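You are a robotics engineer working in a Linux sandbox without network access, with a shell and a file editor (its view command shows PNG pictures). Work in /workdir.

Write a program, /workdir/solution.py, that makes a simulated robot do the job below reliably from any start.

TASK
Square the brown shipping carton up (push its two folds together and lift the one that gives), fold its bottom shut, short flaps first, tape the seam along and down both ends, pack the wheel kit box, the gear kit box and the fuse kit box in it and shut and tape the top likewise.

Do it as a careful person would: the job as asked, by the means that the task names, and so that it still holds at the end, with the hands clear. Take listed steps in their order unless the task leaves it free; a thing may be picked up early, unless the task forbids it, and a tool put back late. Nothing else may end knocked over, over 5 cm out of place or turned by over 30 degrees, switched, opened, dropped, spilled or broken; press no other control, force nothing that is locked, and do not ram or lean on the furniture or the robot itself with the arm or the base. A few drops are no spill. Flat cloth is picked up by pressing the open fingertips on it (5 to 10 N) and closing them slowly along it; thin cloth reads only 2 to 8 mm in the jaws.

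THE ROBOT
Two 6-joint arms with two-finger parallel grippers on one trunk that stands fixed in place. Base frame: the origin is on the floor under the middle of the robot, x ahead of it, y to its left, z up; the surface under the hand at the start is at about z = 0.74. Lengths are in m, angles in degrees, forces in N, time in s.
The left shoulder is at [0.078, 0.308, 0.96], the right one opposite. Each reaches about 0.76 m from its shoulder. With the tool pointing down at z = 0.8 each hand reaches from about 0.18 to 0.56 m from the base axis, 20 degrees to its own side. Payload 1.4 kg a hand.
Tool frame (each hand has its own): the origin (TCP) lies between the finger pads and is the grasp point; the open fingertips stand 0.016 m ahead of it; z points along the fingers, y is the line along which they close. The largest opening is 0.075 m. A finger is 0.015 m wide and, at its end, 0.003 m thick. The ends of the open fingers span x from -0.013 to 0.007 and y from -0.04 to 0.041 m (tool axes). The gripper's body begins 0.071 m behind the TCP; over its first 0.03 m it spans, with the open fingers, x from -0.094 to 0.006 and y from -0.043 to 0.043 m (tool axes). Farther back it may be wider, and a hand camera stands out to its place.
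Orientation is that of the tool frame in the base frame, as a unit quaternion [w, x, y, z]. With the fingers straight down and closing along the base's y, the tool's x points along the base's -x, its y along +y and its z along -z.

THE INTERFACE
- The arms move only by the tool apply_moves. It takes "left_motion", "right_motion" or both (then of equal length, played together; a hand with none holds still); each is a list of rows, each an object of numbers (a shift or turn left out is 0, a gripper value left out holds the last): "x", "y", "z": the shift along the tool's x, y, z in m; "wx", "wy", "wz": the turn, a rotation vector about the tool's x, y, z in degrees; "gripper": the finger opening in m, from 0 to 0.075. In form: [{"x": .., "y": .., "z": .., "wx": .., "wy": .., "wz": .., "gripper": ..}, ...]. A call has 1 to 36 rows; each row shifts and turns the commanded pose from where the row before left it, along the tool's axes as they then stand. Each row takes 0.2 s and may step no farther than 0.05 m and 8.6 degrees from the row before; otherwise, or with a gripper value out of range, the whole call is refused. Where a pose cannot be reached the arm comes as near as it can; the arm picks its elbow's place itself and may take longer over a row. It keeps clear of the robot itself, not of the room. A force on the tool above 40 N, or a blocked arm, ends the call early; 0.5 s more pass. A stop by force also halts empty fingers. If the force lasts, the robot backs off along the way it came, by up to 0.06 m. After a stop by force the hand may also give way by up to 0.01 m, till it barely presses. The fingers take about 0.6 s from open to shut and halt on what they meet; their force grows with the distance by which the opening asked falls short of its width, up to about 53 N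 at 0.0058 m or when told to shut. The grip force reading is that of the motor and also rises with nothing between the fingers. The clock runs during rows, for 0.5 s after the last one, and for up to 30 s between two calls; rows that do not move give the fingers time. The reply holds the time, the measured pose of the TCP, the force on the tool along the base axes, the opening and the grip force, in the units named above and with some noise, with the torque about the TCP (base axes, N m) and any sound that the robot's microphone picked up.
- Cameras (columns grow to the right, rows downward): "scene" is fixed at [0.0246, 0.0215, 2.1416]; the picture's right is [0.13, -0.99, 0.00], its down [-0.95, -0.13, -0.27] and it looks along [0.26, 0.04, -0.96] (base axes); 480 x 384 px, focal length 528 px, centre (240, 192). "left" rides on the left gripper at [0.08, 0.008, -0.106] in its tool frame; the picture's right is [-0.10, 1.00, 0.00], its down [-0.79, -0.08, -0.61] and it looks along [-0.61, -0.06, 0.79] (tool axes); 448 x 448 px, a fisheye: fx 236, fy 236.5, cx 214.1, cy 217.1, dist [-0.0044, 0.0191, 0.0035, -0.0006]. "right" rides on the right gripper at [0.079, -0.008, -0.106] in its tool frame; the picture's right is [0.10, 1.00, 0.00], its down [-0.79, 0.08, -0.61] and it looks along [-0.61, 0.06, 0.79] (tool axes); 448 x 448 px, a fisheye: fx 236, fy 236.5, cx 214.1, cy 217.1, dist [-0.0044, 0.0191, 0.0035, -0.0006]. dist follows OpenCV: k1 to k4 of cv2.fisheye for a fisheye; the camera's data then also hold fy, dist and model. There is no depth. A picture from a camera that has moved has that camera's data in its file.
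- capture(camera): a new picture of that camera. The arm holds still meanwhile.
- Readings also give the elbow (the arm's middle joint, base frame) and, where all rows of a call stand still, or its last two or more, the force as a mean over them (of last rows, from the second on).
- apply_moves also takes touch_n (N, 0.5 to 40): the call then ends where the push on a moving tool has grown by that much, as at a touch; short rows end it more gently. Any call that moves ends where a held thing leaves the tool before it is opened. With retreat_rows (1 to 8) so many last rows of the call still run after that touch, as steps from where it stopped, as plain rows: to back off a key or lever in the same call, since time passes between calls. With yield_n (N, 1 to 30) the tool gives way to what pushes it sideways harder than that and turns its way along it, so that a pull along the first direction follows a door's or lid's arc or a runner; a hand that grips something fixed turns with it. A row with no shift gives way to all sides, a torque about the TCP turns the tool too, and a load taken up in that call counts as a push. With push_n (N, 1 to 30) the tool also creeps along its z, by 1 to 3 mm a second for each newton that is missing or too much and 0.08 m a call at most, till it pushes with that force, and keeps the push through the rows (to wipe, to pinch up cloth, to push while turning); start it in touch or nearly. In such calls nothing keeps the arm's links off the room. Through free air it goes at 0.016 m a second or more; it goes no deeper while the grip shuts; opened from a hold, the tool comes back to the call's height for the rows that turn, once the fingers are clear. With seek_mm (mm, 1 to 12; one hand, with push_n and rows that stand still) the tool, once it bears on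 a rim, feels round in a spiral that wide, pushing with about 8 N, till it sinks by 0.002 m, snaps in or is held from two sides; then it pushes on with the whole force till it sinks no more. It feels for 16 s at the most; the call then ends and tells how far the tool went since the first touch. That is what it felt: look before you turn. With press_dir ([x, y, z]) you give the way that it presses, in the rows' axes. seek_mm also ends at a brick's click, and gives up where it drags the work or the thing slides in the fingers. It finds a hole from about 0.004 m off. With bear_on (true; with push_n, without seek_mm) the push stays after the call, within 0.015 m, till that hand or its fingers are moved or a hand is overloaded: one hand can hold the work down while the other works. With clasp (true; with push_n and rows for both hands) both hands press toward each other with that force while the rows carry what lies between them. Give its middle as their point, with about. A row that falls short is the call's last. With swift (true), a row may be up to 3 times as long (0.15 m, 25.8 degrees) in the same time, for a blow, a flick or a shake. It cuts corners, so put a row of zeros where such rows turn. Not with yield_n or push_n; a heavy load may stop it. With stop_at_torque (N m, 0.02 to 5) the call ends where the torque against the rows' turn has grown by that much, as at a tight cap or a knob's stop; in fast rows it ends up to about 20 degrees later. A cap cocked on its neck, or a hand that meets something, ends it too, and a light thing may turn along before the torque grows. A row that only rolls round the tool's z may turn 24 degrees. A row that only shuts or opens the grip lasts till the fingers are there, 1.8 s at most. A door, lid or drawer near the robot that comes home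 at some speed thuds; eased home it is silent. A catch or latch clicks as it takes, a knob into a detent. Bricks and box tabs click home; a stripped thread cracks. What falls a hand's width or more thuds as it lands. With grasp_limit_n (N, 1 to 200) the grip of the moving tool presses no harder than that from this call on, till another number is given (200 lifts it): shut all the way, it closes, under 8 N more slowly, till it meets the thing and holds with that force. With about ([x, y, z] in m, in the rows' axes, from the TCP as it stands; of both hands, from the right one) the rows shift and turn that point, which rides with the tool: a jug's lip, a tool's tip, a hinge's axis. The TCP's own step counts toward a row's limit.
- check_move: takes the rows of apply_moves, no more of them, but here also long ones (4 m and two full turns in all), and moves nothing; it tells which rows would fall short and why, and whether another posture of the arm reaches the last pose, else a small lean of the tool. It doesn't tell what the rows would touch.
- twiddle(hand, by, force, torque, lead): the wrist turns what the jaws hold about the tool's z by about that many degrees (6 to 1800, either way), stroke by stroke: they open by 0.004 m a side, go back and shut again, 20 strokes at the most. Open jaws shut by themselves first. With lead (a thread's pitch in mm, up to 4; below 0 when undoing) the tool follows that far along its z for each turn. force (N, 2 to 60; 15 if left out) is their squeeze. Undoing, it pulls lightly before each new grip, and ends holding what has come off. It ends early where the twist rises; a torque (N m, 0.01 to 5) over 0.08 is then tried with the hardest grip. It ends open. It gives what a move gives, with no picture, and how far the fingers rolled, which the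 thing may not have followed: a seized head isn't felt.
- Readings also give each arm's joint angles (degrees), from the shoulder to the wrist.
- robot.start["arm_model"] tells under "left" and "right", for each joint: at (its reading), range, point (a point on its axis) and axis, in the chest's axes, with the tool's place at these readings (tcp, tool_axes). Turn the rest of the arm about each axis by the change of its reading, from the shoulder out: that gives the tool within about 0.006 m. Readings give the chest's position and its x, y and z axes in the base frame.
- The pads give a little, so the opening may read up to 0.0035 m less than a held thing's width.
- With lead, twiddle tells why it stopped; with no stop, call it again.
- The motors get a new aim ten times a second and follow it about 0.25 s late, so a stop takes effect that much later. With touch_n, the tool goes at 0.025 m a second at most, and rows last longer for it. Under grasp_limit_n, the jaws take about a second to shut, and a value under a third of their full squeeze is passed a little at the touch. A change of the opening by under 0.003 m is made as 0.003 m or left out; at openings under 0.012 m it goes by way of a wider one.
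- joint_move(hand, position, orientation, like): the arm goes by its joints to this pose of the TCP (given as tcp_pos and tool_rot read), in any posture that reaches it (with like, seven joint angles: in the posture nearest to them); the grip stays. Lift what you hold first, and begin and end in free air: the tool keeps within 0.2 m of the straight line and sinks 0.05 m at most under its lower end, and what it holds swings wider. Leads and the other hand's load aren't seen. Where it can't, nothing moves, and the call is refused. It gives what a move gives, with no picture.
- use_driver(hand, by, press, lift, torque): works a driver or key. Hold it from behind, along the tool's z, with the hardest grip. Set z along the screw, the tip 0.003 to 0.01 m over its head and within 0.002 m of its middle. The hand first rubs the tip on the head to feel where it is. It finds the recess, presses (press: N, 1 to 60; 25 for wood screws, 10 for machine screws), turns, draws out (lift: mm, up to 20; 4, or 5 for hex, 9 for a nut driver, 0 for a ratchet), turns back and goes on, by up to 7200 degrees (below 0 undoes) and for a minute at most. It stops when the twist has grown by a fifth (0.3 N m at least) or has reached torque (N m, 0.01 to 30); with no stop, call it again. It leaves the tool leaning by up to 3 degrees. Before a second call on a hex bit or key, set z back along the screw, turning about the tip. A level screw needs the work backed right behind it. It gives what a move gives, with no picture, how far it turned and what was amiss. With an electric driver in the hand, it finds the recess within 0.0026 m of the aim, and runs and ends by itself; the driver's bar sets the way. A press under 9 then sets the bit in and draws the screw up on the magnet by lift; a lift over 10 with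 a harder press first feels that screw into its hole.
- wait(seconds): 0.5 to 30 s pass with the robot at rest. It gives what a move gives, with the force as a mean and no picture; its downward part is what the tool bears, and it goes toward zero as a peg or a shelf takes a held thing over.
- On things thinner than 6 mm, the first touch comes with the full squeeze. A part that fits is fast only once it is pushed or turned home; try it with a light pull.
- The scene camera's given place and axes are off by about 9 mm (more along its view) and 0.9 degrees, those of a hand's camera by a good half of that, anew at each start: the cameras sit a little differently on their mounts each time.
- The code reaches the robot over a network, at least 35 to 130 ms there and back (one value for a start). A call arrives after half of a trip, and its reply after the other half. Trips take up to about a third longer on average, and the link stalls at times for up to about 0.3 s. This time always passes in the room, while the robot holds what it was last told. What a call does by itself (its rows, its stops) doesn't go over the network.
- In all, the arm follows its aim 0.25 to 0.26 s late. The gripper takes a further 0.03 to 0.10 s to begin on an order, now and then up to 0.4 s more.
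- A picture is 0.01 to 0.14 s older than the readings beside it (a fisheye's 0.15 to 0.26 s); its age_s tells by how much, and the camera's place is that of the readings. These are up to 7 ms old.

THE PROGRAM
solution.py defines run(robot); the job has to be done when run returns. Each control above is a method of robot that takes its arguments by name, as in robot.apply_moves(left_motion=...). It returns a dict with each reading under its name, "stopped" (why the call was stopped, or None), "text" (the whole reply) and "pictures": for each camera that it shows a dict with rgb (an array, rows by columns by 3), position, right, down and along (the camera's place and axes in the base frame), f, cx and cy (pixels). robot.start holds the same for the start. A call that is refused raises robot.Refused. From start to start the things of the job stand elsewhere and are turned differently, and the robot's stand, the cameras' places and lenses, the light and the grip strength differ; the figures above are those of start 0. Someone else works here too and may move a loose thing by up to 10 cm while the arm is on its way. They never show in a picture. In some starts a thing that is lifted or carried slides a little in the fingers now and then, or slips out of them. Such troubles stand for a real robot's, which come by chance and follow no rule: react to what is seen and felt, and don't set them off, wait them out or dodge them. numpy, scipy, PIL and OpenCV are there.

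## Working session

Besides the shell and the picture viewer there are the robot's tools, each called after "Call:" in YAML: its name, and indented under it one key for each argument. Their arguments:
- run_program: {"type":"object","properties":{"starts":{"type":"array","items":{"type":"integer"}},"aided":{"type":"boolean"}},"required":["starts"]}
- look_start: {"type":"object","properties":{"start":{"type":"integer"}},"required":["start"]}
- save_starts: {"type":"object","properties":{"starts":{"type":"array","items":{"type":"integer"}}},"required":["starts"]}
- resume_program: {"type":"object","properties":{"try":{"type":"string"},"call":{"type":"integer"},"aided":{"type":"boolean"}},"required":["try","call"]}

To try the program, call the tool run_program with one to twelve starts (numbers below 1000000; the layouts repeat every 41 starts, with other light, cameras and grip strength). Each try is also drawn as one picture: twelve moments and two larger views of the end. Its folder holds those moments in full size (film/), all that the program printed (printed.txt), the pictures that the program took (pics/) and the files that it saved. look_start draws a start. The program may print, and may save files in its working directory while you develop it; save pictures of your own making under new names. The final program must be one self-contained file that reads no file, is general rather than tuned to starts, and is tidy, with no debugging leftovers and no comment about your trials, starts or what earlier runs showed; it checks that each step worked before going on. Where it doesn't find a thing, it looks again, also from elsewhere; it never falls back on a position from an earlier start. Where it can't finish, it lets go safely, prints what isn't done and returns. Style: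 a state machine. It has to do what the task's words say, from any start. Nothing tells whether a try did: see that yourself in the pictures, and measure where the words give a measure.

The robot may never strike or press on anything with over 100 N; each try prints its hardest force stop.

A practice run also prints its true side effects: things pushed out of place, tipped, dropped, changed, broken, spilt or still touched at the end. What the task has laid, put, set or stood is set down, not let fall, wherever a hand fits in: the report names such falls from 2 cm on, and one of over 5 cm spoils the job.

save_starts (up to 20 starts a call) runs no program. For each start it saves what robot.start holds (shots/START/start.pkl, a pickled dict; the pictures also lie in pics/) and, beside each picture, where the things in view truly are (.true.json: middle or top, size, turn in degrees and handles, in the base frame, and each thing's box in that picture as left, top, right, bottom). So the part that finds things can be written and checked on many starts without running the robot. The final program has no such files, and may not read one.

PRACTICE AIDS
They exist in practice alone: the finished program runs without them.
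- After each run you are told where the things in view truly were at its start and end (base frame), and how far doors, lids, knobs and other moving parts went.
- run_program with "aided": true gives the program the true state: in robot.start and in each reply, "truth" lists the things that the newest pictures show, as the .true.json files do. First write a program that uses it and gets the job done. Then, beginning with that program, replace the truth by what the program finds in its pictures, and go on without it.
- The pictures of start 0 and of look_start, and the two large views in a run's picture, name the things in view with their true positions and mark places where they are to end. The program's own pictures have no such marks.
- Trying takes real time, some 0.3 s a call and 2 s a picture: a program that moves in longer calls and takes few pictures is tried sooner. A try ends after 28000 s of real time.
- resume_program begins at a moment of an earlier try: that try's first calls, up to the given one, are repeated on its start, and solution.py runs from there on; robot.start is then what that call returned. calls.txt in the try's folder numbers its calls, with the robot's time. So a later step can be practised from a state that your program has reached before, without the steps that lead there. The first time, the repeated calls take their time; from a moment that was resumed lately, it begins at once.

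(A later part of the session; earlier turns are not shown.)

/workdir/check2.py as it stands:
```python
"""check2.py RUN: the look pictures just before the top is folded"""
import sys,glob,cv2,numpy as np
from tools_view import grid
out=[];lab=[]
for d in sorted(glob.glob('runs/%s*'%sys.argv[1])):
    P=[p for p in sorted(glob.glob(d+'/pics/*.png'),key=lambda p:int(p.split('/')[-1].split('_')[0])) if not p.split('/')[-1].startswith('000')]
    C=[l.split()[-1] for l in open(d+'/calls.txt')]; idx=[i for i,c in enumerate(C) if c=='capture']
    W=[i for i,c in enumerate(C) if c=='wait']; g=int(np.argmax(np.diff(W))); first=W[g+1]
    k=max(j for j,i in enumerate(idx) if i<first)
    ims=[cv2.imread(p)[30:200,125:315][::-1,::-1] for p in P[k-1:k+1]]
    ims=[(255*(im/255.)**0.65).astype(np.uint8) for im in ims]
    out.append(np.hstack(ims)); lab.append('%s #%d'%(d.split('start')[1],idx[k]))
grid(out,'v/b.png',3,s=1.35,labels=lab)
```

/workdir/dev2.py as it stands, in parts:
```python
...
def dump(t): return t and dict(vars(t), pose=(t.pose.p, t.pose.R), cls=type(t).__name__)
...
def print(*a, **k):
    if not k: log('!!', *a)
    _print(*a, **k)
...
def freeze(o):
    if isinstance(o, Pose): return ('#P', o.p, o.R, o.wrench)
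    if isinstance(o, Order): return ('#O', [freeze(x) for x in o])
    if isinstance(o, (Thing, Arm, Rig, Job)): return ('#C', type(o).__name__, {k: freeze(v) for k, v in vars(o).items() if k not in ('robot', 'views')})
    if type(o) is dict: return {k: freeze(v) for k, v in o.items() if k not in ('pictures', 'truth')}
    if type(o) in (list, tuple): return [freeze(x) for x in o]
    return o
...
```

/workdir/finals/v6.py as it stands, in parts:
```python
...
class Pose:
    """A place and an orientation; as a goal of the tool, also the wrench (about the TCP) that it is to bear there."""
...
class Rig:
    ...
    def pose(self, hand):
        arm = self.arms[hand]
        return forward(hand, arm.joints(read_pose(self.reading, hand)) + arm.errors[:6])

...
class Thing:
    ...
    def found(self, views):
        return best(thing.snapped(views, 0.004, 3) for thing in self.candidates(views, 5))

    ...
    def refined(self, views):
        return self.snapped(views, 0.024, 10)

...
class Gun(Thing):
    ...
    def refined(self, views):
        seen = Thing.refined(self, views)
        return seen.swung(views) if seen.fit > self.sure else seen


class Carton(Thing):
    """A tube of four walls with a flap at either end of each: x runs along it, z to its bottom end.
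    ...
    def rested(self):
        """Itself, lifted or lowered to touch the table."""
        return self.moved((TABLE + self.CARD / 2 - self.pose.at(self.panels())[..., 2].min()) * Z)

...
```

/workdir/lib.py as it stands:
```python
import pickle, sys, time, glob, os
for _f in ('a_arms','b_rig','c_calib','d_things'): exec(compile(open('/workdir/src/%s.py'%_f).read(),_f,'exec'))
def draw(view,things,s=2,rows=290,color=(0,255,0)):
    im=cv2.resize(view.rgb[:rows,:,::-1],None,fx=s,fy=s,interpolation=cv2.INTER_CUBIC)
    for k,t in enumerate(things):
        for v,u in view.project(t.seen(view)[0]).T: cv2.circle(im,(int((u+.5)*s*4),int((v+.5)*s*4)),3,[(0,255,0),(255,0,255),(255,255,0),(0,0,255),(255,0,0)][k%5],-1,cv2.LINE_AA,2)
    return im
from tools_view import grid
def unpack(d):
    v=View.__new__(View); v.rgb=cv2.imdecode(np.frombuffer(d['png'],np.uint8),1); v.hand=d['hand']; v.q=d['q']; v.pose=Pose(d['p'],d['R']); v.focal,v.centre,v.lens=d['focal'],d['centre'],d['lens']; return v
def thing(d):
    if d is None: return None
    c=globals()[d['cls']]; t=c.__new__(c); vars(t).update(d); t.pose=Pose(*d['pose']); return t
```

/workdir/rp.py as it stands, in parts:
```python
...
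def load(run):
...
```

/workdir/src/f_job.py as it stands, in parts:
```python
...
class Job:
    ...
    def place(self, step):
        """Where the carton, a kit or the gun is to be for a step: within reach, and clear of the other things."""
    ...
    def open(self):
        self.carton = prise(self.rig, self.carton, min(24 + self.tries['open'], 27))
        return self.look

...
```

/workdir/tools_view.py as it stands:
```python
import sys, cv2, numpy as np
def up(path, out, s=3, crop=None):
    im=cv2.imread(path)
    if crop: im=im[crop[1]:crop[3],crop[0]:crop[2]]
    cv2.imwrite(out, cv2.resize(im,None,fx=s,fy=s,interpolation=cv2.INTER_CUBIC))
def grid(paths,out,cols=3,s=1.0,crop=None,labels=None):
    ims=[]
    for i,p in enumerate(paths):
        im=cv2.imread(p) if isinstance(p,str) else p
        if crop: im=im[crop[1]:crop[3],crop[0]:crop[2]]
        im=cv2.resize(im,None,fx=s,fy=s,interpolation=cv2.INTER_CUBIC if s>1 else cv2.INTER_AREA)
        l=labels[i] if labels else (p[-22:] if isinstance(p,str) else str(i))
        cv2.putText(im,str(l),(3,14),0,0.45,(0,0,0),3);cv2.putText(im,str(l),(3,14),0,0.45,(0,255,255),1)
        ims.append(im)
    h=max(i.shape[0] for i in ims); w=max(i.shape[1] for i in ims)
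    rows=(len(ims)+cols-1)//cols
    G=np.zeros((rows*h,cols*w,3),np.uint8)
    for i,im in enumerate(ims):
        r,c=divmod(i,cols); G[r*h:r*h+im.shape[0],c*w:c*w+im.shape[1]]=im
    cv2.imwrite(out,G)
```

```bash
cd /workdir && export OMP_NUM_THREADS=1; cat > t_266.py <<'E'
exec(open('rp.py').read())
job,view=load('097_start266')
print('mat',job.mat,'carton',job.carton.pose.p,job.carton.yaw,job.carton.fit, 'place',job.place('square'))
for h,a in job.rig.arms.items(): print(h,np.round(a.errors,2))
print('kits',[(np.round(k.pose.p,3),round(k.fit,2)) for k in job.kits],'gun',job.gun.pose.p)
c=job.carton
for pair in (('025_left','026_right'),('029_left','030_right'),('033_left','034_right'),('041_left','042_right'),('049_left','050_right'),('061_left','062_right'),('073_left','074_right'),('080_left','081_right'),('091_left','092_right'),('098_left','099_right'),('109_left','110_right'),('116_left','117_right'),('128_left','129_right'),('132_left','133_right')):
    vs=[view(n) for n in pair]; s=c.refined(vs); f=Carton().found(vs)
    print(pair,np.round(s.pose.p,4),round(s.yaw,1),round(s.fit,2),'| found',np.round(f.pose.p,4),round(f.yaw,1),round(f.fit,2),flush=True)
    if s.fit>0.22: c=s.rested()
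E
timeout 280 python t_266.py
```

```text
mat [0.4555 0.191  0.744 ] carton [ 0.4765 -0.2585  0.7425] 92.21257015102539 0.34034762966109294 place [ 0.39  -0.204]
left [-0.78  1.14 -0.12  3.58  0.39 -0.68  0.11 -0.62 -0.47  0.    0.    0.  ]
right [ 0.7   0.8  -0.62  1.55 -0.95  0.83  0.22  0.3   0.08  0.    0.01 -0.  ]
kits [(array([0.455, 0.191, 0.744]), np.float64(0.34)), (array([0.546, 0.191, 0.744]), np.float64(0.3)), (array([0.371, 0.189, 0.744]), np.float64(0.28))] gun [ 0.5025 -0.5075  0.765 ]
('025_left', '026_right') [ 0.4774 -0.2619  0.7423] 92.6 0.39 | found [0.389  0.0705 0.7425] 92.3 0.2
('029_left', '030_right') [ 0.4749 -0.2579  0.7418] 92.6 0.4 | found [ 0.472  -0.259   0.7425] 91.7 0.38
('033_left', '034_right') [ 0.4752 -0.2577  0.7407] 92.4 0.44 | found [ 0.4745 -0.2575  0.7425] 92.5 0.43
('041_left', '042_right') [ 0.4062 -0.2169  0.7429] 90.9 0.42 | found [ 0.406  -0.2175  0.7425] 91.0 0.42
('049_left', '050_right') [ 0.3996 -0.2109  0.7436] 90.5 0.41 | found [ 0.3995 -0.212   0.7425] 90.5 0.41
('061_left', '062_right') [ 0.4011 -0.1932  0.7419] 90.2 0.44 | found [ 0.401  -0.193   0.7425] 90.1 0.44
('073_left', '074_right') [ 0.4045 -0.1751  0.7414] 89.5 0.45 | found [ 0.404  -0.175   0.7425] 89.6 0.44
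('080_left', '081_right') [ 0.3944 -0.2008  0.7432] 89.5 0.39 | found [ 0.394  -0.2005  0.7425] 89.1 0.39
('091_left', '092_right') [ 0.3959 -0.1846  0.7414] 88.5 0.43 | found [ 0.3955 -0.1845  0.7425] 88.5 0.43
('098_left', '099_right') [ 0.3918 -0.1991  0.743 ] 90.3 0.41 | found [ 0.3915 -0.1995  0.7425] 90.1 0.4
('109_left', '110_right') [ 0.3953 -0.1834  0.7412] 90.2 0.44 | found [ 0.395  -0.1835  0.7425] 90.3 0.43
('116_left', '117_right') [ 0.3911 -0.2006  0.7431] 90.2 0.4 | found [ 0.391  -0.2005  0.7425] 89.9 0.4
('128_left', '129_right') [ 0.3641 -0.2003  0.7422] 83.6 0.15 | found [ 0.385  -0.0555  0.7425] 81.9 0.45
('132_left', '133_right') [ 0.3663 -0.1963  0.7428] 81.6 0.15 | found [ 0.387  -0.054   0.7425] 82.1 0.43
```

```bash
cd /workdir && python - <<'E'
import cv2,numpy as np
from tools_view import grid
N=['041_left','049_left','061_left','073_left','080_left','091_left','098_left','109_left','116_left','128_left']
ims=[cv2.imread('runs/097_start266/pics/%s.png'%n)[20:260,90:340][::-1,::-1] for n in N]
ims=[(255*(im/255.)**0.7).astype(np.uint8) for im in ims]
grid(ims,'v/c.png',5,s=1.1,labels=N)
E
ls runs/097_start266/film; sed -n 1,159p src/b_rig.py
```

```text
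00_0s.png
01_26s.png
02_71s.png
03_88s.png
04_123s.png
05_160s.png
06_205s.png
07_263s.png
08_353s.png
09_429s.png
10_551s.png
11_660s.png


def read_pose(reading, hand):
    w, x, y, z = reading[hand + '_tool_rot']
    return Pose(reading[hand + '_tcp_pos'], Rotation.from_quat([x, y, z, w]).as_matrix())


def picture_pose(picture):
    axes = np.column_stack([picture['right'], picture['down'], picture['along']])
    return Pose(picture['position'], Rotation.from_matrix(axes).as_matrix())


Order = collections.namedtuple('Order', 'sent aim drag goal')


class Arm:
    """Turns goals for the true tool into orders, which lead it by the joints' errors, friction and give."""

    def __init__(self, hand, start):
        self.hand, self.errors, self.opening = hand, np.zeros(12), 0.075
        self.mount = read_pose(start, hand).inverse() @ picture_pose(start['pictures'][hand])
        self.order = None
        self.stand(read_pose(start, hand))

    def stand(self, sent):
        q = inverse(self.hand, sent)[0]
        self.order = Order(sent, q, np.zeros(6), forward(self.hand, q + self.errors[:6]))

    def joints(self, read):
        """The joint angles behind a reading of the tool, but for the errors of their zeros."""
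        q = inverse(self.hand, read)[0]
        return q + bending(self.hand, q, self.order.goal.wrench)[1] - PLAY * self.order.drag

    def orders(self, goals):
        out = [self.order]
        for goal in goals:
            q, margin = inverse(self.hand, goal)
            if margin < -5:
                raise Trouble('the %s hand cannot reach %s' % (self.hand, np.round(goal.p, 2)))
            aim = q - self.errors[:6] - sum(bending(self.hand, q, goal.wrench))
            drag = np.clip(out[-1].drag + (aim - out[-1].aim) / 0.25, -1, 1)
            sent = forward(self.hand, np.clip(aim + (FRICTION + PLAY) * drag - SAG, *JOINT_RANGE.T))
            out.append(Order(sent, aim, drag, goal))
        return out


def steps(a, b, step, turn):
    return max(np.linalg.norm(b.p - a.p) / step, np.linalg.norm(rotvec(a.R.T @ b.R)) / turn)


class Rig:
    """The robot: both arms, their grippers and their cameras."""

    def __init__(self, robot):
        self.robot, self.reading, self.heard, self.held = robot, robot.start, [], None
        self.arms, self.adrift = {hand: Arm(hand, robot.start) for hand in HANDS}, set()

    def goal(self, hand):
        return self.arms[hand].order.goal

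    def pose(self, hand):
        arm = self.arms[hand]
        return forward(hand, arm.joints(read_pose(self.reading, hand)) + arm.errors[:6])

    def width(self, hand):
        return self.reading[hand + '_grip_width']

    def empty(self):
        """Whether the fingers have let go of what they held, or lost it."""
        hand, thing, _ = self.held
        return self.arms[hand].opening > 0 or self.width(hand) < thing.width - 0.008

    def cut(self):
        """Whether the last thing heard of the tape was the blade going through it."""
        return self.heard[-1:] == ['snap']

    def call(self, control, **arguments):
        """A stop leaves both arms' commands where the arms are; one that falls short a little may go on."""
        try:
            self.reading = getattr(self.robot, control)(**arguments)
        except self.robot.Refused as refusal:
            raise Trouble(refusal) from None
        self.heard += re.findall(r'\b(rip|snap)\b', self.reading['text'])
        shortfalls = re.findall(r'short by ([\d.]+) m and ([\d.]+) degrees', self.reading['text'])
        if shortfalls or self.reading['stopped']:
            self.adrift = set(HANDS)
        if self.reading['stopped']:
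            for hand, arm in self.arms.items():
                arm.stand(read_pose(self.reading, hand))
            raise Trouble(self.reading['stopped'])
        if any(float(way) > 0.015 or float(turn) > 6 for way, turn in shortfalls):
            raise Trouble('an arm fell short')

    def path(self, keys, step, turn, arc):
        here = {hand: self.goal(hand) for key in keys for hand in key}
        path = {hand: [] for hand in here}
        for key in keys:
            there = {**here, **key}
            rows = max(max(steps(here[h], there[h], step, turn),
                           np.linalg.norm(there[h].wrench[:3] - here[h].wrench[:3]) / 2, 1) for h in here)
            ends = {h: (inverse(h, here[h])[0], inverse(h, there[h])[0]) for h in here}
            if arc:
                rows = max(rows, *(np.abs(b - a).max() / turn for a, b in ends.values()))
            for t in np.linspace(0, 1, math.ceil(rows) + 1)[1:]:
                for hand, (a, b) in ends.items():
                    pose = here[hand].toward(there[hand], t)
                    on = forward(hand, a + t * (b - a)) if arc and t < 1 else pose
                    path[hand].append(Pose(on.p, on.R, pose.wrench))
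            here = there
        return path

    def move(self, *keys, step=0.025, turn=6.0, arc=False, grip=None, rest=0, **options):
        """Go through the keys ({hand: goal}), straight or (arc) by the joints, and stand for `rest` rows."""
        path = self.path(keys, step, turn, arc)
        plans = {hand: self.arms[hand].orders(goals + goals[-1:] * rest) for hand, goals in path.items()}
        for hand, opening in (grip or {}).items():
            self.arms[hand].opening = opening
        rows = []
        for before, after in itertools.pairwise(zip(*plans.values())):
            parts = math.ceil(max(1, *(steps(a.sent, b.sent, 0.048, 8.3) for a, b in zip(before, after))))
            rows += [[b._replace(sent=a.sent.toward(b.sent, k / parts)) for a, b in zip(before, after)]
                     for k in range(1, parts + 1)]
        size = math.ceil(len(rows) / math.ceil(len(rows) / 36))
        for first in range(0, len(rows), size):
            self.send(dict(zip(plans, zip(*rows[first:first + size]))), options)

    def send(self, orders, options):
        motion = {}
        for hand, column in orders.items():
            arm, rows = self.arms[hand], []
            for order in column:
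                step, arm.order = arm.order.sent.inverse() @ order.sent, order
                numbers = map(float, (*step.p, *rotvec(step.R), arm.opening))
                rows.append(dict(zip(('x', 'y', 'z', 'wx', 'wy', 'wz', 'gripper'), numbers)))
            motion[hand + '_motion'] = rows
        self.call('apply_moves', **motion, **options)

    def regain(self):
        """In free air: send the arms whose commands are in doubt to absolute poses, where the robot finds a way."""
        for hand in sorted(self.adrift):
            sent = self.arms[hand].order.sent
            x, y, z, w = Rotation.from_matrix(sent.R).as_quat().tolist()
            with contextlib.suppress(Trouble):
                self.call('joint_move', hand=hand, position=sent.p.tolist(), orientation=[w, x, y, z])
                self.adrift.remove(hand)

    def grip(self, hand, opening, limit=200):
        self.arms[hand].opening = opening
        self.call('apply_moves', **{hand + '_motion': [{'gripper': opening}]}, grasp_limit_n=limit)
        return self.width(hand)

    def wait(self, seconds):
        self.call('wait', seconds=seconds)

    def view(self, hand):
        arm, picture = self.arms[hand], self.robot.capture(camera=hand)['pictures'][hand]
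        view = View(picture, hand, arm.joints(picture_pose(picture) @ arm.mount.inverse()))
        view.pose = camera_pose(hand, view.q, arm.mount, arm.errors)
        return view
```

```bash
cd /workdir && export OMP_NUM_THREADS=1; sed -i "s/^    W=\[i for i,c in enumerate(C) if c=='wait'\]; g=/    W=[i for i,c in enumerate(C) if c=='wait']\n    if len(W)<2: continue\n    g=/" check2.py; python check2.py 097; cat mk.sh; cat dev2.py | cut -c1-220 | head -90
```

```text
#!/bin/bash
# mk.sh "dict(opts)" [ck.pkl,ck.pkl] [patch.py]  -> dev solution.py
(cat src/?_*.py dev2.py; echo "OPT = ${1:-{\}}"; echo "CHECKPOINT = ["; for c in ${2//,/ }; do echo "'$(base64 -w0 $c)',"; done; echo "]"; [ -n "$3" ] && cat $3) > solution.py
python3 -c "exec(open('solution.py').read())"; date

# ---------------------------------------------------------------- development only
import pickle, base64, time, traceback, sys, types
_LOG = []
def log(*a):
    if not _LOG: _LOG.append(open('log.txt', 'w'))
    print(*a, file=_LOG[0], flush=True)
def f3(v): return '[' + ' '.join('%.3f' % a for a in v) + ']'
def f0(v): return '[' + ' '.join('%d' % round(a) for a in v) + ']'
D = types.SimpleNamespace(truth={}, job=None, looks=[], gauge=Pose([0, 0, -0.004], np.eye(3)), state='', true=None)
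class Counted:
    def __init__(s, robot, n=0):
        s.robot, s.n, s.start, s.Refused = robot, n, robot.start, robot.Refused
    def __getattr__(s, name):
        f = getattr(s.robot, name)
        def call(**k):
            s.n += 1
            r = f(**k)
            if name == 'capture': D.truth.update({t['name']: t for t in r.get('truth') or []})
            else:
                D.truth = {}
                extra = [l for l in r['text'].split('\n') if l and not l.startswith(('stops so far', 'time', 'left_', 'right_', 'chest', 'left joints', 'right joints'))]
                if extra: log('   >> #%d' % s.n, ' | '.join(extra)[:200].replace('heard: ', '').replace('rip, ', 'r'))
            return r
        return call
def caller():
    f = sys._getframe(2)
    while f.f_code.co_name in ('move', 'send', '_send', 'trail', '<genexpr>'): f = f.f_back
    return '%s:%d' % (f.f_code.co_name, f.f_lineno - f.f_code.co_firstlineno)
_send0 = Rig.send
def _send(g, orders, options):
    try: _send0(g, orders, options)
    finally:
        for h in orders:
            P, G = g.pose(h), orders[h][-1].goal
            log('  . #%d %s %s p%s e%s er%s F%s ff%s g%.0f' % (g.robot.n, caller(), h[0], f3(P.at(TIP)), f0((P.at(TIP) - G.at(TIP)) * 1000), f0(rotvec(P.R @ G.R.T)), f0(g.reading[h + '_force']), f0(G.wrench[:3]), 1000 * 
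    if re.match(OPT.get('peek', '$'), caller()): peek(caller())
    if re.match(OPT.get('roller', '$'), caller()): roller(g, caller())
    if g.held and re.match(OPT.get('inhand', '$'), caller()): inhand(g, caller())
Rig.send = _send
NAMES = ('left', 'back', 'right', 'front')
def true_carton(prior):
    T = {k.replace('brown shipping carton', '').strip(): t for k, t in D.truth.items() if 'carton' in k}
    c = prior.but(flaps=prior.flaps.copy()); known = np.zeros((2, 4), bool)
    for w, n in enumerate(NAMES):
        if n + ' wall' in T: c.spread = 180 - T[n + ' wall']['now'] if n == 'back' else T[n + ' wall']['now']
        for e, m in enumerate(('bottom', 'top')):
            if '%s %s flap' % (n, m) in T: c.flaps[e, w] = T['%s %s flap' % (n, m)]['now']; known[e, w] = True
    A, B = [], []
    for w, n in enumerate(NAMES):
        t = T.get('' if n == 'front' else n + ' wall')
        if t: A.append(c.wall(w).mean(0)); B.append(t['centre'])
        for e, m in enumerate(('bottom', 'top')):
            t = T.get('%s %s flap' % (n, m))
            if t: A += [c.flap(e, w).mean(0), c.flap(e, w)[:2].mean(0)]; B += [t['centre'], t['pivot']]
    if len(A) < 4: return None
    A, B = np.array(A), D.gauge.at(np.array(B)); R = Rotation.align_vectors(B - B.mean(0), A - A.mean(0))[0].as_matrix()
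    return c.but(pose=Pose(B.mean(0) - R @ A.mean(0), R), known=known)
def true_thing(thing):
    if isinstance(thing, Carton): return true_carton(thing)
    t = D.truth.get('red tape gun' if isinstance(thing, Gun) else thing.name)
    if not t: return None
    p = np.array(t['centre']) - (0 if isinstance(thing, Gun) else thing.size[2] / 2) * Z
    return thing.but(pose=D.gauge @ Pose(p, rot(Z, t['yaw'])), tilt=t['tilt'])
def tell(t):
    if t is None: return 'None'
    s = '%s y%.0f' % (f3(t.pose.p), t.yaw)
    if isinstance(t, Carton):
        tilt = math.degrees(math.acos(min(1, np.abs(t.pose.R[2]).max())))
        s += ' t%d%s sp%.0f ' % (t.turns, '+%.0f' % tilt if tilt > 1.5 else '', t.spread) + ''.join(f0(f) if np.abs(f).max() > 2.5 else '-' for f in t.flaps)
    return s + (' heel%d' % t.heel if getattr(t, 'heel', 0) else '') + (' tilt%d' % t.tilt if getattr(t, 'tilt', 0) else '')
def peek(tag):
    D.job.rig.robot.capture(camera='scene'); t = true_carton(D.true or D.job.carton); D.true = t or D.true
    log('   peek', tag, tell(t))
def inhand(g, tag):
    hand, thing, grasp = g.held; v = g.view(hand); t = D.truth.get('red tape gun' if isinstance(thing, Gun) else thing.name); P = g.pose(hand) @ grasp.inverse()
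    D.looks.append(dict(state=D.state, n=g.robot.n, how='inhand', views=[pack_view(v)], prior=dump(thing.but(pose=P)), seen=None, true=None, truth=t))
    if t: log('   inhand', tag, f0(1000 * (P.local(D.gauge.at(t['centre'])) - (0 if isinstance(thing, Gun) else thing.size[2] / 2) * Z)), 'tilt %d/%d' % (t['tilt'], math.degrees(math.acos(np.clip(P.R[2, 2], -1, 1)))))
def roller(g, tag):
    from scipy.optimize import least_squares
    g.robot.capture(camera='scene'); t = D.truth.get('red tape gun'); c = true_carton(D.true or D.job.carton); D.true = c or D.true
    if not t or not c: return log('   roller', tag, 'unseen')
    site = D.job.carton.site; P = g.pose('right') @ getattr(D, 'grasp', TAPING_GRASP).inverse(); R = lambda v: rot(Z, v[0]) @ rot(site.R[:, 1], v[1]) @ P.R
    v = least_squares(lambda v: [math.degrees(math.acos(R(v)[2, 2])) - t['tilt'], np.hypot(*R(v)[:2, 0]) * wrap(azimuth(R(v)[:, 0]) - t['yaw'] - azimuth(D.gauge.R[:, 0])), 0.1 * v[0]], [0.1, 0.1]).x
    T = Pose(D.gauge.at(t['centre']), R(v)); cs = c.site
    log('   roller', tag, 'true', f0(1000 * cs.local(T.at(Gun.ROLLER))), 'est', f0(1000 * site.local(P.at(Gun.ROLLER))), 'axis', f0(np.degrees(T.R[:, 2] @ cs.R)[1:]), 'car', f0(1000 * site.local(cs.p)), '%.0f' % wrap(c.y
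_gs = grasp_seen
def grasp_seen(rig):
    D.grasp = _gs(rig); log('   slip', f0(1000 * (rig.held[2].p - D.grasp.p))); return D.grasp
def pack_view(v):
```

View /workdir/v/a.png

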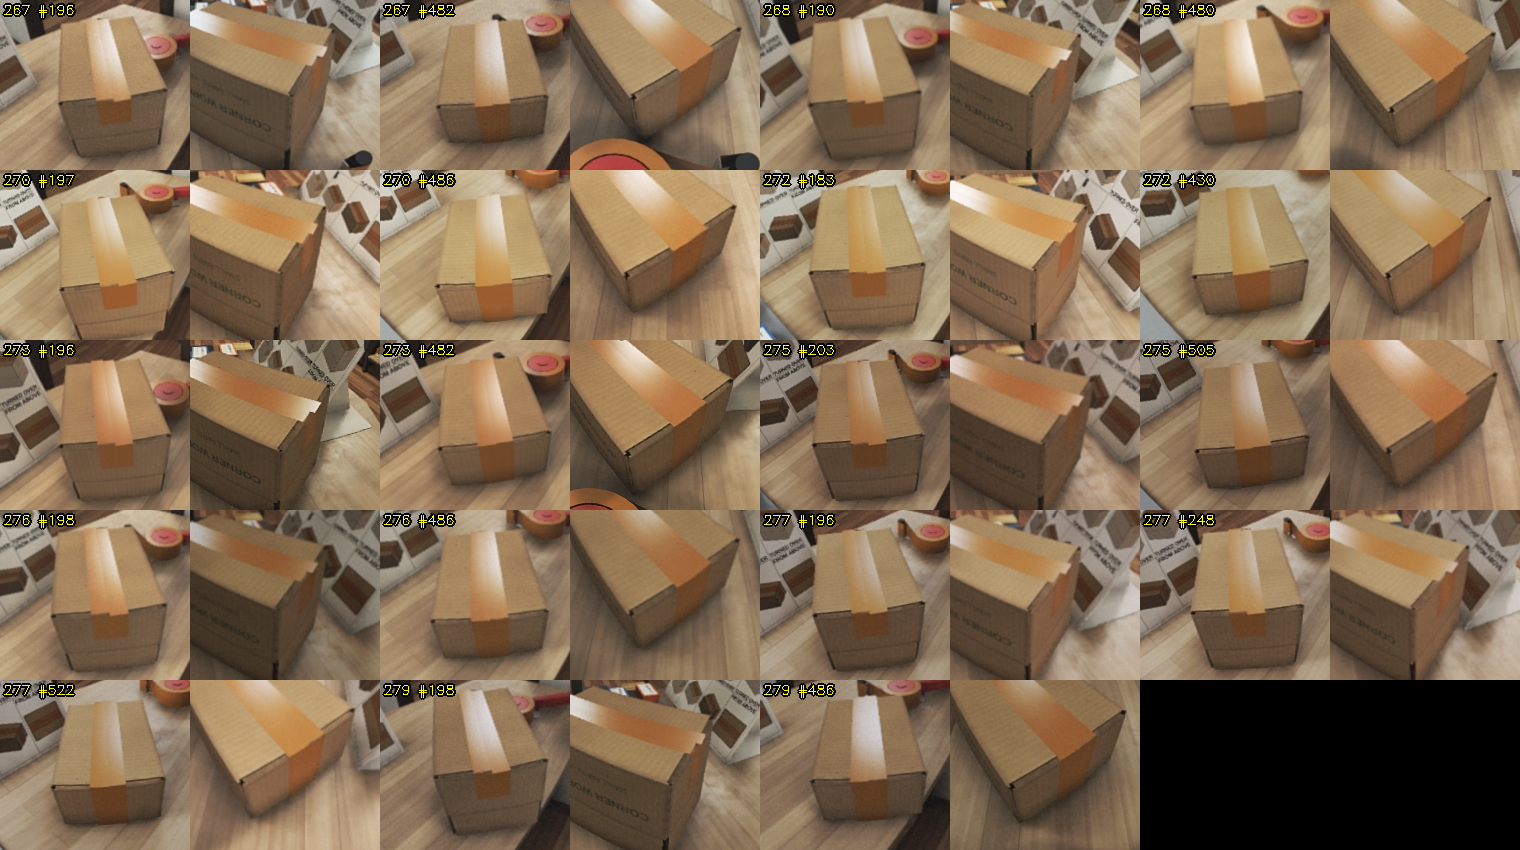

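View /workdir/v/b.png

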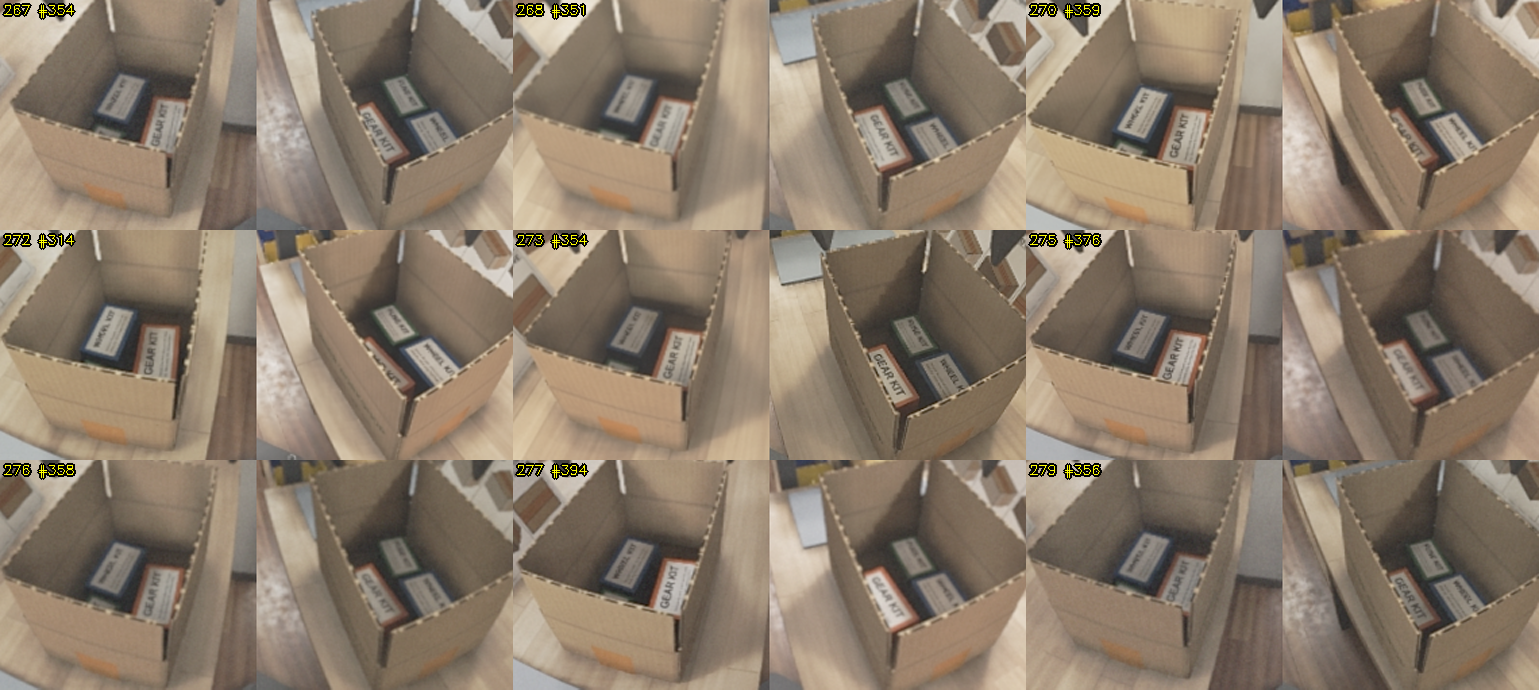

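```bash
cd /workdir; tail -n +91 dev2.py | cut -c1-260; cat mkck.py; cat lg.sh; sed -n 1,177p src/a_arms.py | sed -n 95,177p; sed -n 82,128p src/c_calib.py
```

```text
    return dict(png=cv2.imencode('.png', v.rgb)[1].tobytes(), hand=v.hand, q=v.q, p=v.pose.p, R=v.pose.R, focal=v.focal, centre=v.centre, lens=v.lens)
def dump(t): return t and dict(vars(t), pose=(t.pose.p, t.pose.R), cls=type(t).__name__)
def watch(cls, name):
    plain = getattr(cls, name)
    def method(self, views, *a, **k):
        if getattr(D, 'busy', 0): return plain(self, views, *a, **k)
        D.busy = 1; t0 = time.time()
        try: seen = plain(self, views, *a, **k)
        finally: D.busy = 0
        true = true_thing((D.true or self) if cls is Carton else self)
        if cls is Carton and true: D.true = true
        if cls is Carton and true and true.turns == 3 and D.state == 'pack':
            K = {k.name[0]: f0(1000 * true.site.local(t.pose.p)) for k in D.job.kits for t in [true_thing(k)] if t and true.holds(t)}
            if K: log('  inside', K)
        D.looks.append(dict(state=D.state, n=D.job.rig.robot.n, how=name, views=[pack_view(v) for v in views] if name != 'found' or cls is Carton or D.state != 'survey' else None, prior=dump(self), seen=dump(seen), true=dump(true)))
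        err = ''
        if true and seen:
            err = ' e%s %.0f' % (f0(1000 * (seen.pose.p - true.pose.p)[:2]), wrap(seen.yaw - true.yaw, 180))
            if cls is Carton and true.spread > 10: err += ' s%.0f f%s' % (seen.spread - true.spread, f0((seen.flaps - true.flaps)[true.turns // 2]))
        log('  %s %s %s%s fit%.2f' % (name[0], getattr(self, 'name', cls.__name__)[:3], tell(true) if true else '?' + tell(seen), err, seen.fit if seen else 0) + (' HEEL%d' % seen.heel if getattr(seen, 'heel', 0) else ''))
        if true and name == 'refined' and cls.__name__ in OPT.get('truth', '') and (cls is not Carton or true.spread > 10):
            if cls is Carton:
                R = rot(Z, true.yaw - 90) @ rot(Y, 90 * true.turns) @ Carton().pose.R
                return true.but(pose=Pose(true.pose.p, R)).rested()
            return true
        return seen
    setattr(cls, name, method)
for _c in (Carton, Gun, Kit):
    for _n in ('found', 'strayed', 'refined', 'checked'): watch(_c, _n)
_tc = Carton.bare_spots
def _bare_spots(c, views):
    out = _tc(c, views); log('  tape [%d]' % out, ''.join(s[0] for s in D.job.rig.heard)); return out
Carton.bare_spots = _bare_spots
_print = print
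def print(*a, **k):
    if not k: log('!!', *a)
    _print(*a, **k)
_view0 = Rig.view
def _view(g, hand):
    v = _view0(g, hand)
    if D.state == 'survey': D.early = {**getattr(D, 'early', {}), **D.truth}; D.truth = dict(D.early)
    return v
Rig.view = _view
def gauge(job):
    P = [(t.pose.p, s.pose.p) for s in job.kits + [job.carton] * 3 for t in [true_thing(s)] if t and np.linalg.norm(t.pose.p - s.pose.p) < 0.04]
    if len(P) < 4: return
    A, B = (np.array(P)[:, k, :2] @ [1, 1j] for k in (0, 1)); w = np.angle(np.vdot(A - A.mean(), B - B.mean())); t = B.mean() - np.exp(1j * w) * A.mean()
    D.gauge = Pose([t.real, t.imag, -0.004], rot(Z, math.degrees(w))); log('  gauge %s %.1f' % (f3(D.gauge.p), math.degrees(w)))
def freeze(o):
    if isinstance(o, Pose): return ('#P', o.p, o.R, o.wrench)
    if isinstance(o, Order): return ('#O', [freeze(x) for x in o])
    if isinstance(o, (Thing, Arm, Rig, Job)): return ('#C', type(o).__name__, {k: freeze(v) for k, v in vars(o).items() if k not in ('robot', 'views')})
    if type(o) is dict: return {k: freeze(v) for k, v in o.items() if k not in ('pictures', 'truth')}
    if type(o) in (list, tuple): return [freeze(x) for x in o]
    return o
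def thaw(o):
    if type(o) is tuple and o and type(o[0]) is str:
        if o[0] == '#P': return Pose(*o[1:])
        if o[0] == '#O': return Order(*thaw(o[1]))
        if o[0] == '#C':
            c = globals()[o[1]]; x = c.__new__(c); vars(x).update(thaw(o[2])); return x
    if type(o) is dict: return {k: thaw(v) for k, v in o.items()}
    if type(o) is list: return [thaw(x) for x in o]
    return o
def traced(name, f):
    @functools.wraps(f)
    def state(job):
        D.state = name; n = job.rig.robot.n
        if name not in ('look', 'decide'): log('== %s #%d t%.0f' % (name, n, job.rig.reading['time']))
        if name != 'survey' and n != getattr(D, 'saved', 0):
            D.saved = n
            pickle.dump(dict(job=freeze(job), n=n, state=name, gauge=freeze(D.gauge), true=freeze(D.true)), open('ck_%d.pkl' % n, 'wb'))
        if eval(OPT.get('stop', '0'), globals(), dict(job=job, state=name)): return None
        out = f(job)
        if name == 'survey': gauge(job)
        return out
    return state
def run(robot):
    if CHECKPOINT:
        ck = min((pickle.loads(base64.b64decode(c)) for c in CHECKPOINT), key=lambda c: abs(thaw(c['job']).rig.reading['time'] - robot.start['time'])); init = Rig.__init__; Rig.__init__ = lambda g, r: None; job = Job(robot); Rig.__init__ = init; vars(job).upda
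        job.rig.robot = Counted(robot, ck['n']); D.gauge, D.true = thaw(ck['gauge']), thaw(ck['true']); Job.survey = functools.wraps(Job.survey)(lambda j: getattr(j, ck['state'])); job.tries['survey'] = 0; job.tries[ck['state']] -= 1
    else: job = Job(Counted(robot))
    D.job = job
    for name in STATES:
        if hasattr(Job, name) and not (CHECKPOINT and name == 'survey'): setattr(Job, name, traced(name, getattr(Job, name)))
    try: job.run()
    except Exception: log('!!', [(x.name, x.lineno) for x in traceback.extract_tb(sys.exc_info()[2])][2:], repr(sys.exc_info()[1])[:200])
    log('== end #%d t%.0f' % (job.rig.robot.n, job.rig.reading['time']))
    pickle.dump(D.looks, open('looks.pkl', 'wb'))
STATES = 'survey look decide lay open square tumble pack fold_short fold_long tape inspect put_back recover give_up'.split()
"""mkck.py RUN_startN start : survey offline from the run's pictures -> /tmp/survey.pkl"""
import sys, glob, json, pickle
from PIL import Image
src = ''.join(open(f).read() for f in sorted(glob.glob('src/?_*.py'))) + open('dev2.py').read() + '\nOPT={}\nCHECKPOINT=[]\n'
exec(src)
d = 'runs/' + sys.argv[1]
start = pickle.load(open('shots/%s/start.pkl' % sys.argv[2], 'rb'))
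P = [p for p in sorted(glob.glob(d + '/pics/*.png'), key=lambda p: int(p.split('/')[-1].split('_')[0])) if not p.split('/')[-1].startswith('000')]
class Fake:
    class Refused(Exception): pass
    def __init__(s): s.start, s.k = start, 0
    def apply_moves(s, **k): return dict(start, stopped=None, text='')
    def capture(s, camera):
        p = P[s.k]; s.k += 1; assert camera in p
        pic = json.load(open(p[:-3] + 'json')); pic['rgb'] = np.array(Image.open(p).convert('RGB'))
        return dict(pictures={camera: pic}, text='')
job = Job(Counted(Fake())); D.job = job; D.state = 'survey'; job.tries['survey'] = 1
print(job.survey().__name__, job.mat, tell(job.carton), tell(job.gun), [a.errors.round(1) for a in job.rig.arms.values()])
pickle.dump(freeze(job), open('/tmp/survey.pkl', 'wb'))
#!/bin/bash
# lg.sh RUN_startN [from-regex] : short gun log
sed -n "/${2:-.}/,\$p" runs/$1/log.txt | grep -v "hold_shut\|views_of\|withdraw\|r car\|== \|[fs] tap\|drag:[79]\|take:\|release\|lower\|tape:7" | awk '/ r tap/{r=$0; next} / c tap/{r=""} {if(r!="" && r!~/fit0.[5-9]/)print r; r=""; print}' | cut -c1-110
        return Pose(self.p + by, self.R, self.wrench)

    def free(self):
        return Pose(self.p, self.R)

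    def toward(self, other, t):
        return Pose(self.p + t * (other.p - self.p), self.R @ turned(t * rotvec(self.R.T @ other.R)),
                    self.wrench + t * (other.wrench - self.wrench))


class Trouble(Exception):
    """A step did not go as planned."""


# ---------------------------------------------------------------- the arms

HANDS = ('left', 'right')
SIDE = {'left': 1, 'right': -1}
TIP = (0, 0, 0.016)
JOINT_RANGE = np.array([[-148, 148], [-88, 118], [29, 174], [-87.5, 87.5], [3, 177], [-117, 117]])
UPPER_ARM, FOREARM, FOREARM_BEND, WRIST = 0.264, 0.25224, 13.76, 0.0738
HAND = np.array([0.044, 0.0, 0.1667])
HAND_WEIGHT, HAND_CENTRE = 12.0, (-0.035, 0, -0.125)
SOFTNESS = np.degrees(1 / np.array([70.0, 68.0, 65.0, 13.0, 12.0, 10.0]))  # of the motors, degrees per N m
GIVE = np.array([0.07, 0.07, 0.07, 1.0, 1.0, 1.0])  # behind the motors, unseen in the readings
FRICTION = np.array([0.36, 0.95, 0.95, 1.05, 0.85, 0.82])  # degrees by which a moving joint trails
PLAY = np.array([0.15, 0.05, 0.0, 0.2, 0.26, 0.38])
SAG = np.array([0.0, 0.0, 0.25, 0.0, 0.0, 0.0])


def shoulder(hand):
    return np.array([0.06, 0.3 * SIDE[hand], 0.96])


def links(hand, q):
    """Joint places, joint axes and the tool's pose at the joint angles q."""
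    s = -SIDE[hand]
    R = rot(Z, s * q[0])
    across = R[:, 1]
    points = [shoulder(hand), shoulder(hand) + 0.02 * R[:, 0]]
    for angle, bend, length in zip(q[1:4], (0, FOREARM_BEND, 0), (UPPER_ARM, FOREARM, WRIST)):
        R = R @ rot(Y, angle)
        points.append(points[-1] + length * R @ [-sin(bend), 0, cos(bend)])
    tool = R @ rot(X, s * (q[4] - 90)) @ rot(Z, s * q[5])
    axes = [s * Z, across, across, across, s * R[:, 0], s * tool[:, 2]]
    return np.array(points + points[-1:]), np.array(axes), Pose(points[-1] + tool @ HAND, tool)


def forward(hand, q):
    return links(hand, q)[2]


def inverse(hand, pose):
    """Joint angles for a tool pose, and by how many degrees they stay within their ranges."""
    s = -SIDE[hand]
    w = pose.at(-HAND) - shoulder(hand)
    yaw = azimuth(w)
    pitch, a, b = Rotation.from_matrix(rot(Z, -yaw) @ pose.R).as_euler('YXZ', degrees=True)
    if pitch < -30:
        pitch += 360
    out = math.hypot(w[0], w[1]) - 0.02 - WRIST * sin(pitch)
    up = w[2] - WRIST * cos(pitch)
    span = math.hypot(out, up)
    bend = math.acos(np.clip((span ** 2 - UPPER_ARM ** 2 - FOREARM ** 2) / (2 * UPPER_ARM * FOREARM), -1, 1))
    lift = math.atan2(out, up) - math.atan2(FOREARM * math.sin(bend), UPPER_ARM + FOREARM * math.cos(bend))
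    q = np.array([s * yaw, math.degrees(lift), math.degrees(bend) + FOREARM_BEND, 0.0, 90 + s * a, s * b])
    q[3] = pitch - q[1] - q[2]
    margin = min((q - JOINT_RANGE[:, 0]).min(), (JOINT_RANGE[:, 1] - q).min(), (UPPER_ARM + FOREARM - span) * 1000)
    return q, margin


def bending(hand, q, wrench):
    """By how many degrees a load on the tool turns each motor, and how far each joint gives besides."""
    points, axes, tool = links(hand, q)
    load = np.cross(axes, tool.p - points) @ wrench[:3] + axes @ wrench[3:]
    weight = -HAND_WEIGHT * np.cross(axes, tool.at(HAND_CENTRE) - points)[:, 2]
    return SOFTNESS * load, GIVE * (load + weight)


def touch(point, R, local=TIP, force=(0, 0, 0)):
    """The goal at which the tool's own point `local` lies at `point` and bears `force` there."""
    point = np.asarray(point, float)
    return Pose(point - R @ np.asarray(local, float), R).loaded(point, np.asarray(force, float))
def camera_pose(hand, q, mount, errors):
    """The camera's pose, given the errors of the joints' zeros (6), of its mount's turn (3) and of its place (3)."""
    return forward(hand, q + errors[:6]) @ Pose(mount.p + errors[9:], mount.R @ turned(errors[6:9]))


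def matches(views):
    """Spots of the room that two views share: the views' numbers and the ray in each."""
    found, out = [view.features() for view in views], []
    for i, j in itertools.combinations(range(len(views)), 2):
        likeness = found[i][1] @ found[j][1].T
        best = likeness.argmax(1)
        second, first = np.partition(likeness, -2, axis=1)[:, -2:].T
        good = (likeness.argmax(0)[best] == np.arange(len(best))) & (1 - first < 0.6 * (1 - second))
        out.append((np.full(good.sum(), i), np.full(good.sum(), j), found[i][0][good], found[j][0][best[good]]))
    return [np.concatenate(column) for column in zip(*out)]


def calibrate(views, mounts):
    """The errors of both arms (see camera_pose) with which all views agree best, and the share of spots that agree."""
    i, j, a, b = matches(views)
    n, rows = len(views), np.arange(len(i))
    spread = np.r_[np.tile([1.0, 0.6, 0.6, 1.5, 1.5, 2.5] + [0.4] * 3 + [0.004] * 3, 2),
                   np.tile([0.2] * 3 + [0.0007] * 3, n)]
    x = np.zeros(len(spread))
    for scale in np.geomspace(0.08, 0.002, 12).tolist() + [0.002] * 4:
        R, p, chain = np.zeros((n, 3, 3)), np.zeros((n, 3)), np.c_[np.zeros((6 * n, 24)), np.eye(6 * n)]
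        for k, view in enumerate(views):
            first = 12 * HANDS.index(view.hand)
            errors, slack = x[first:first + 12], x[24 + 6 * k:30 + 6 * k]
            pose = camera_pose(view.hand, view.q, mounts[view.hand], errors)
            R[k], p[k] = turned(slack[:3]) @ pose.R, pose.p + slack[3:]
            for m, step in enumerate(1e-3 * np.eye(12)):
                other = camera_pose(view.hand, view.q, mounts[view.hand], errors + step)
                chain[6 * k:6 * k + 6, first + m] = 1e3 * np.r_[rotvec(other.R @ pose.R.T), other.p - pose.p]
        u, v, base = np.einsum('nij,nj->ni', R[i], a), np.einsum('nij,nj->ni', R[j], b), p[j] - p[i]
        normal = np.cross(u, v)
        size = np.sqrt((np.cross(base, u) ** 2 + np.cross(base, v) ** 2).sum(1))
        miss = (base * normal).sum(1) / size
        shift = normal / size[:, None] - base * (miss / (base ** 2).sum(1))[:, None]
        slope = np.zeros((len(i), n, 6))
        slope[rows, i] = np.c_[np.radians(np.cross(u, np.cross(v, base))) / size[:, None], -shift]
        slope[rows, j] = np.c_[np.radians(np.cross(v, np.cross(base, u))) / size[:, None], shift]
        weight = 1 / (scale * (1 + (miss / scale) ** 2))
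        slope = slope.reshape(len(i), -1) * weight[:, None]
        x -= np.linalg.solve(chain.T @ (slope.T @ slope) @ chain + np.diag(spread ** -2),
                             chain.T @ (slope.T @ (miss * weight)) + x / spread ** 2)
    return {hand: x[12 * k:12 * k + 12] for k, hand in enumerate(HANDS)}, np.mean(np.abs(miss) < 0.004)
```

```bash
cd /workdir && export OMP_NUM_THREADS=1; python - <<'E'
import pickle
exec(open('rp.py').read())
j=pickle.load(open('runs/097_start266/surveyed.pkl','rb'))
j[2]['tries']=collections.Counter(survey=1)
pickle.dump(dict(job=j,n=24,state='look',gauge=freeze(Pose([0,0,-0.004],np.eye(3))),true=None),open('/tmp/ck266.pkl','wb'))
print(j[2].keys())
E
./mk.sh "dict(stop=\"state=='square' or job.tries['open']>=2\", peek='prise:(1[4-9]|2[0-2])')" /tmp/ck266.pkl; grep -h "prise" runs/09[0-3]*/log.txt runs/08[0-4]*/log.txt 2>/dev/null | head -28 | cut -c1-150
```

```text
dict_keys(['rig', 'tries', 'carton', 'gun', 'kits', 'before', 'mat', 'gun_home', 'taped', 'packed'])
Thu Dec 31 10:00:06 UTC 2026
```

Call:
resume_program:
  try: "097_start266"
  call: 24
  aided: true

```text
start 266: the program ran to its end; ended at 95 s after 27 calls; force stops 0; side effects: none; picture: runs/099_start266/film.png
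truly, at the start (base frame, m): brown shipping carton middle [0.486, -0.192, 0.742], turned -89.0 degrees; wheel kit box middle [0.475, 0.185, 0.765], turned -90.0 degrees; brown shipping carton inside top [0.441, -0.193, 0.818], turned -89.0 degrees; gear kit box middle [0.567, 0.185, 0.768], turned -90.0 degrees; fuse kit box middle [0.387, 0.185, 0.762], turned -90.0 degrees; oak board middle [0.4, 0.44, 0.865], turned -90.0 degrees; battery lead middle [0.494, 0.623, 0.854], turned -90.0 degrees; battery lead middle [0.53, 0.623, 0.854], turned -90.0 degrees; sanding block middle [0.56, 0.4, 0.865], turned -90.0 degrees; brown shipping carton left bottom flap middle [0.4, -0.159, 0.748], turned to 0.0 degrees (shut 90.0, open 0.0); brown shipping carton front bottom flap middle [0.397, -0.194, 0.742], turned to 0.0 degrees (shut 90.0, open 0.0); brown shipping carton back bottom flap middle [0.401, -0.344, 0.751], turned to 0.0 degrees (shut 90.0, open 0.0); brown shipping carton left wall middle [0.485, -0.157, 0.748], turned to 2.0 degrees (shut 90.0, open 0.0); wax tin middle [0.7, 0.39, 0.862], turned -90.0 degrees; heat gun switch middle [0.71, 0.58, 0.9], turned to -7.0 degrees (shut -7.0, open 7.0); brown shipping carton back wall middle [0.49, -0.342, 0.751], turned to 178.0 degrees (shut 90.0, open 0.0)
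truly, at the end (base frame, m): brown shipping carton middle [0.414, -0.122, 0.742], turned -92.0 degrees; wheel kit box middle [0.475, 0.185, 0.765], turned -90.0 degrees; brown shipping carton inside top [0.37, -0.121, 0.819], turned -92.0 degrees; gear kit box middle [0.567, 0.185, 0.768], turned -90.0 degrees; fuse kit box middle [0.387, 0.185, 0.762], turned -90.0 degrees; brown shipping carton back bottom flap middle [0.32, -0.269, 0.751], turned to 0.1 degrees (shut 90.0, open 0.0); brown shipping carton left bottom flap middle [0.331, -0.084, 0.748], turned to 0.1 degrees (shut 90.0, open 0.0); brown shipping carton left wall middle [0.416, -0.087, 0.748], turned to 2.0 degrees (shut 90.0, open 0.0); brown shipping carton front bottom flap middle [0.326, -0.119, 0.742], turned to -0.0 degrees (shut 90.0, open 0.0); brown shipping carton back wall middle [0.408, -0.272, 0.751], turned to 178.0 degrees (shut 90.0, open 0.0); brown shipping carton left top flap middle [0.501, -0.091, 0.748], turned to 0.1 degrees (shut 90.0, open 0.0); brown shipping carton front top flap middle [0.503, -0.126, 0.742], turned to -0.0 degrees (shut 90.0, open 0.0); brown shipping carton back top flap middle [0.497, -0.276, 0.751], turned to 0.1 degrees (shut 90.0, open 0.0); order board middle [0.475, 0.185, 0.744], turned -90.0 degrees; red tape gun middle [0.508, -0.516, 0.769], turned 5.0 degrees; carton leaflet middle [0.749, 0.04, 0.873], turned -88.0 degrees
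truly, parts that move: brown shipping carton left bottom flap turns from 90 (shut) to 0 (open) degrees: 0 at the start, 0 to 0.1 on the way, 0.1 at the end; brown shipping carton front bottom flap turns from 90 (shut) to 0 (open) degrees: 0 at the start, 0 to 0 on the way, -0 at the end; brown shipping carton back bottom flap turns from 90 (shut) to 0 (open) degrees: 0 at the start, 0 to 0.1 on the way, 0.1 at the end; brown shipping carton left wall turns from 90 (shut) to 0 (open) degrees: 2 at the start, 2 to 2 on the way, 2 at the end; heat gun switch turns from -7 (shut) to 7 (open) degrees: -7 at the start, -7 to -7 on the way, -7 at the end; brown shipping carton back wall turns from 90 (shut) to 0 (open) degrees: 178 at the start, 178 to 178 on the way, 178 at the end; brown shipping carton back top flap turns from 90 (shut) to 0 (open) degrees: 0 at the start, 0 to 0.1 on the way, 0.1 at the end; brown shipping carton front top flap turns from 90 (shut) to 0 (open) degrees: 0 at the start, 0 to 0 on the way, -0 at the end
```

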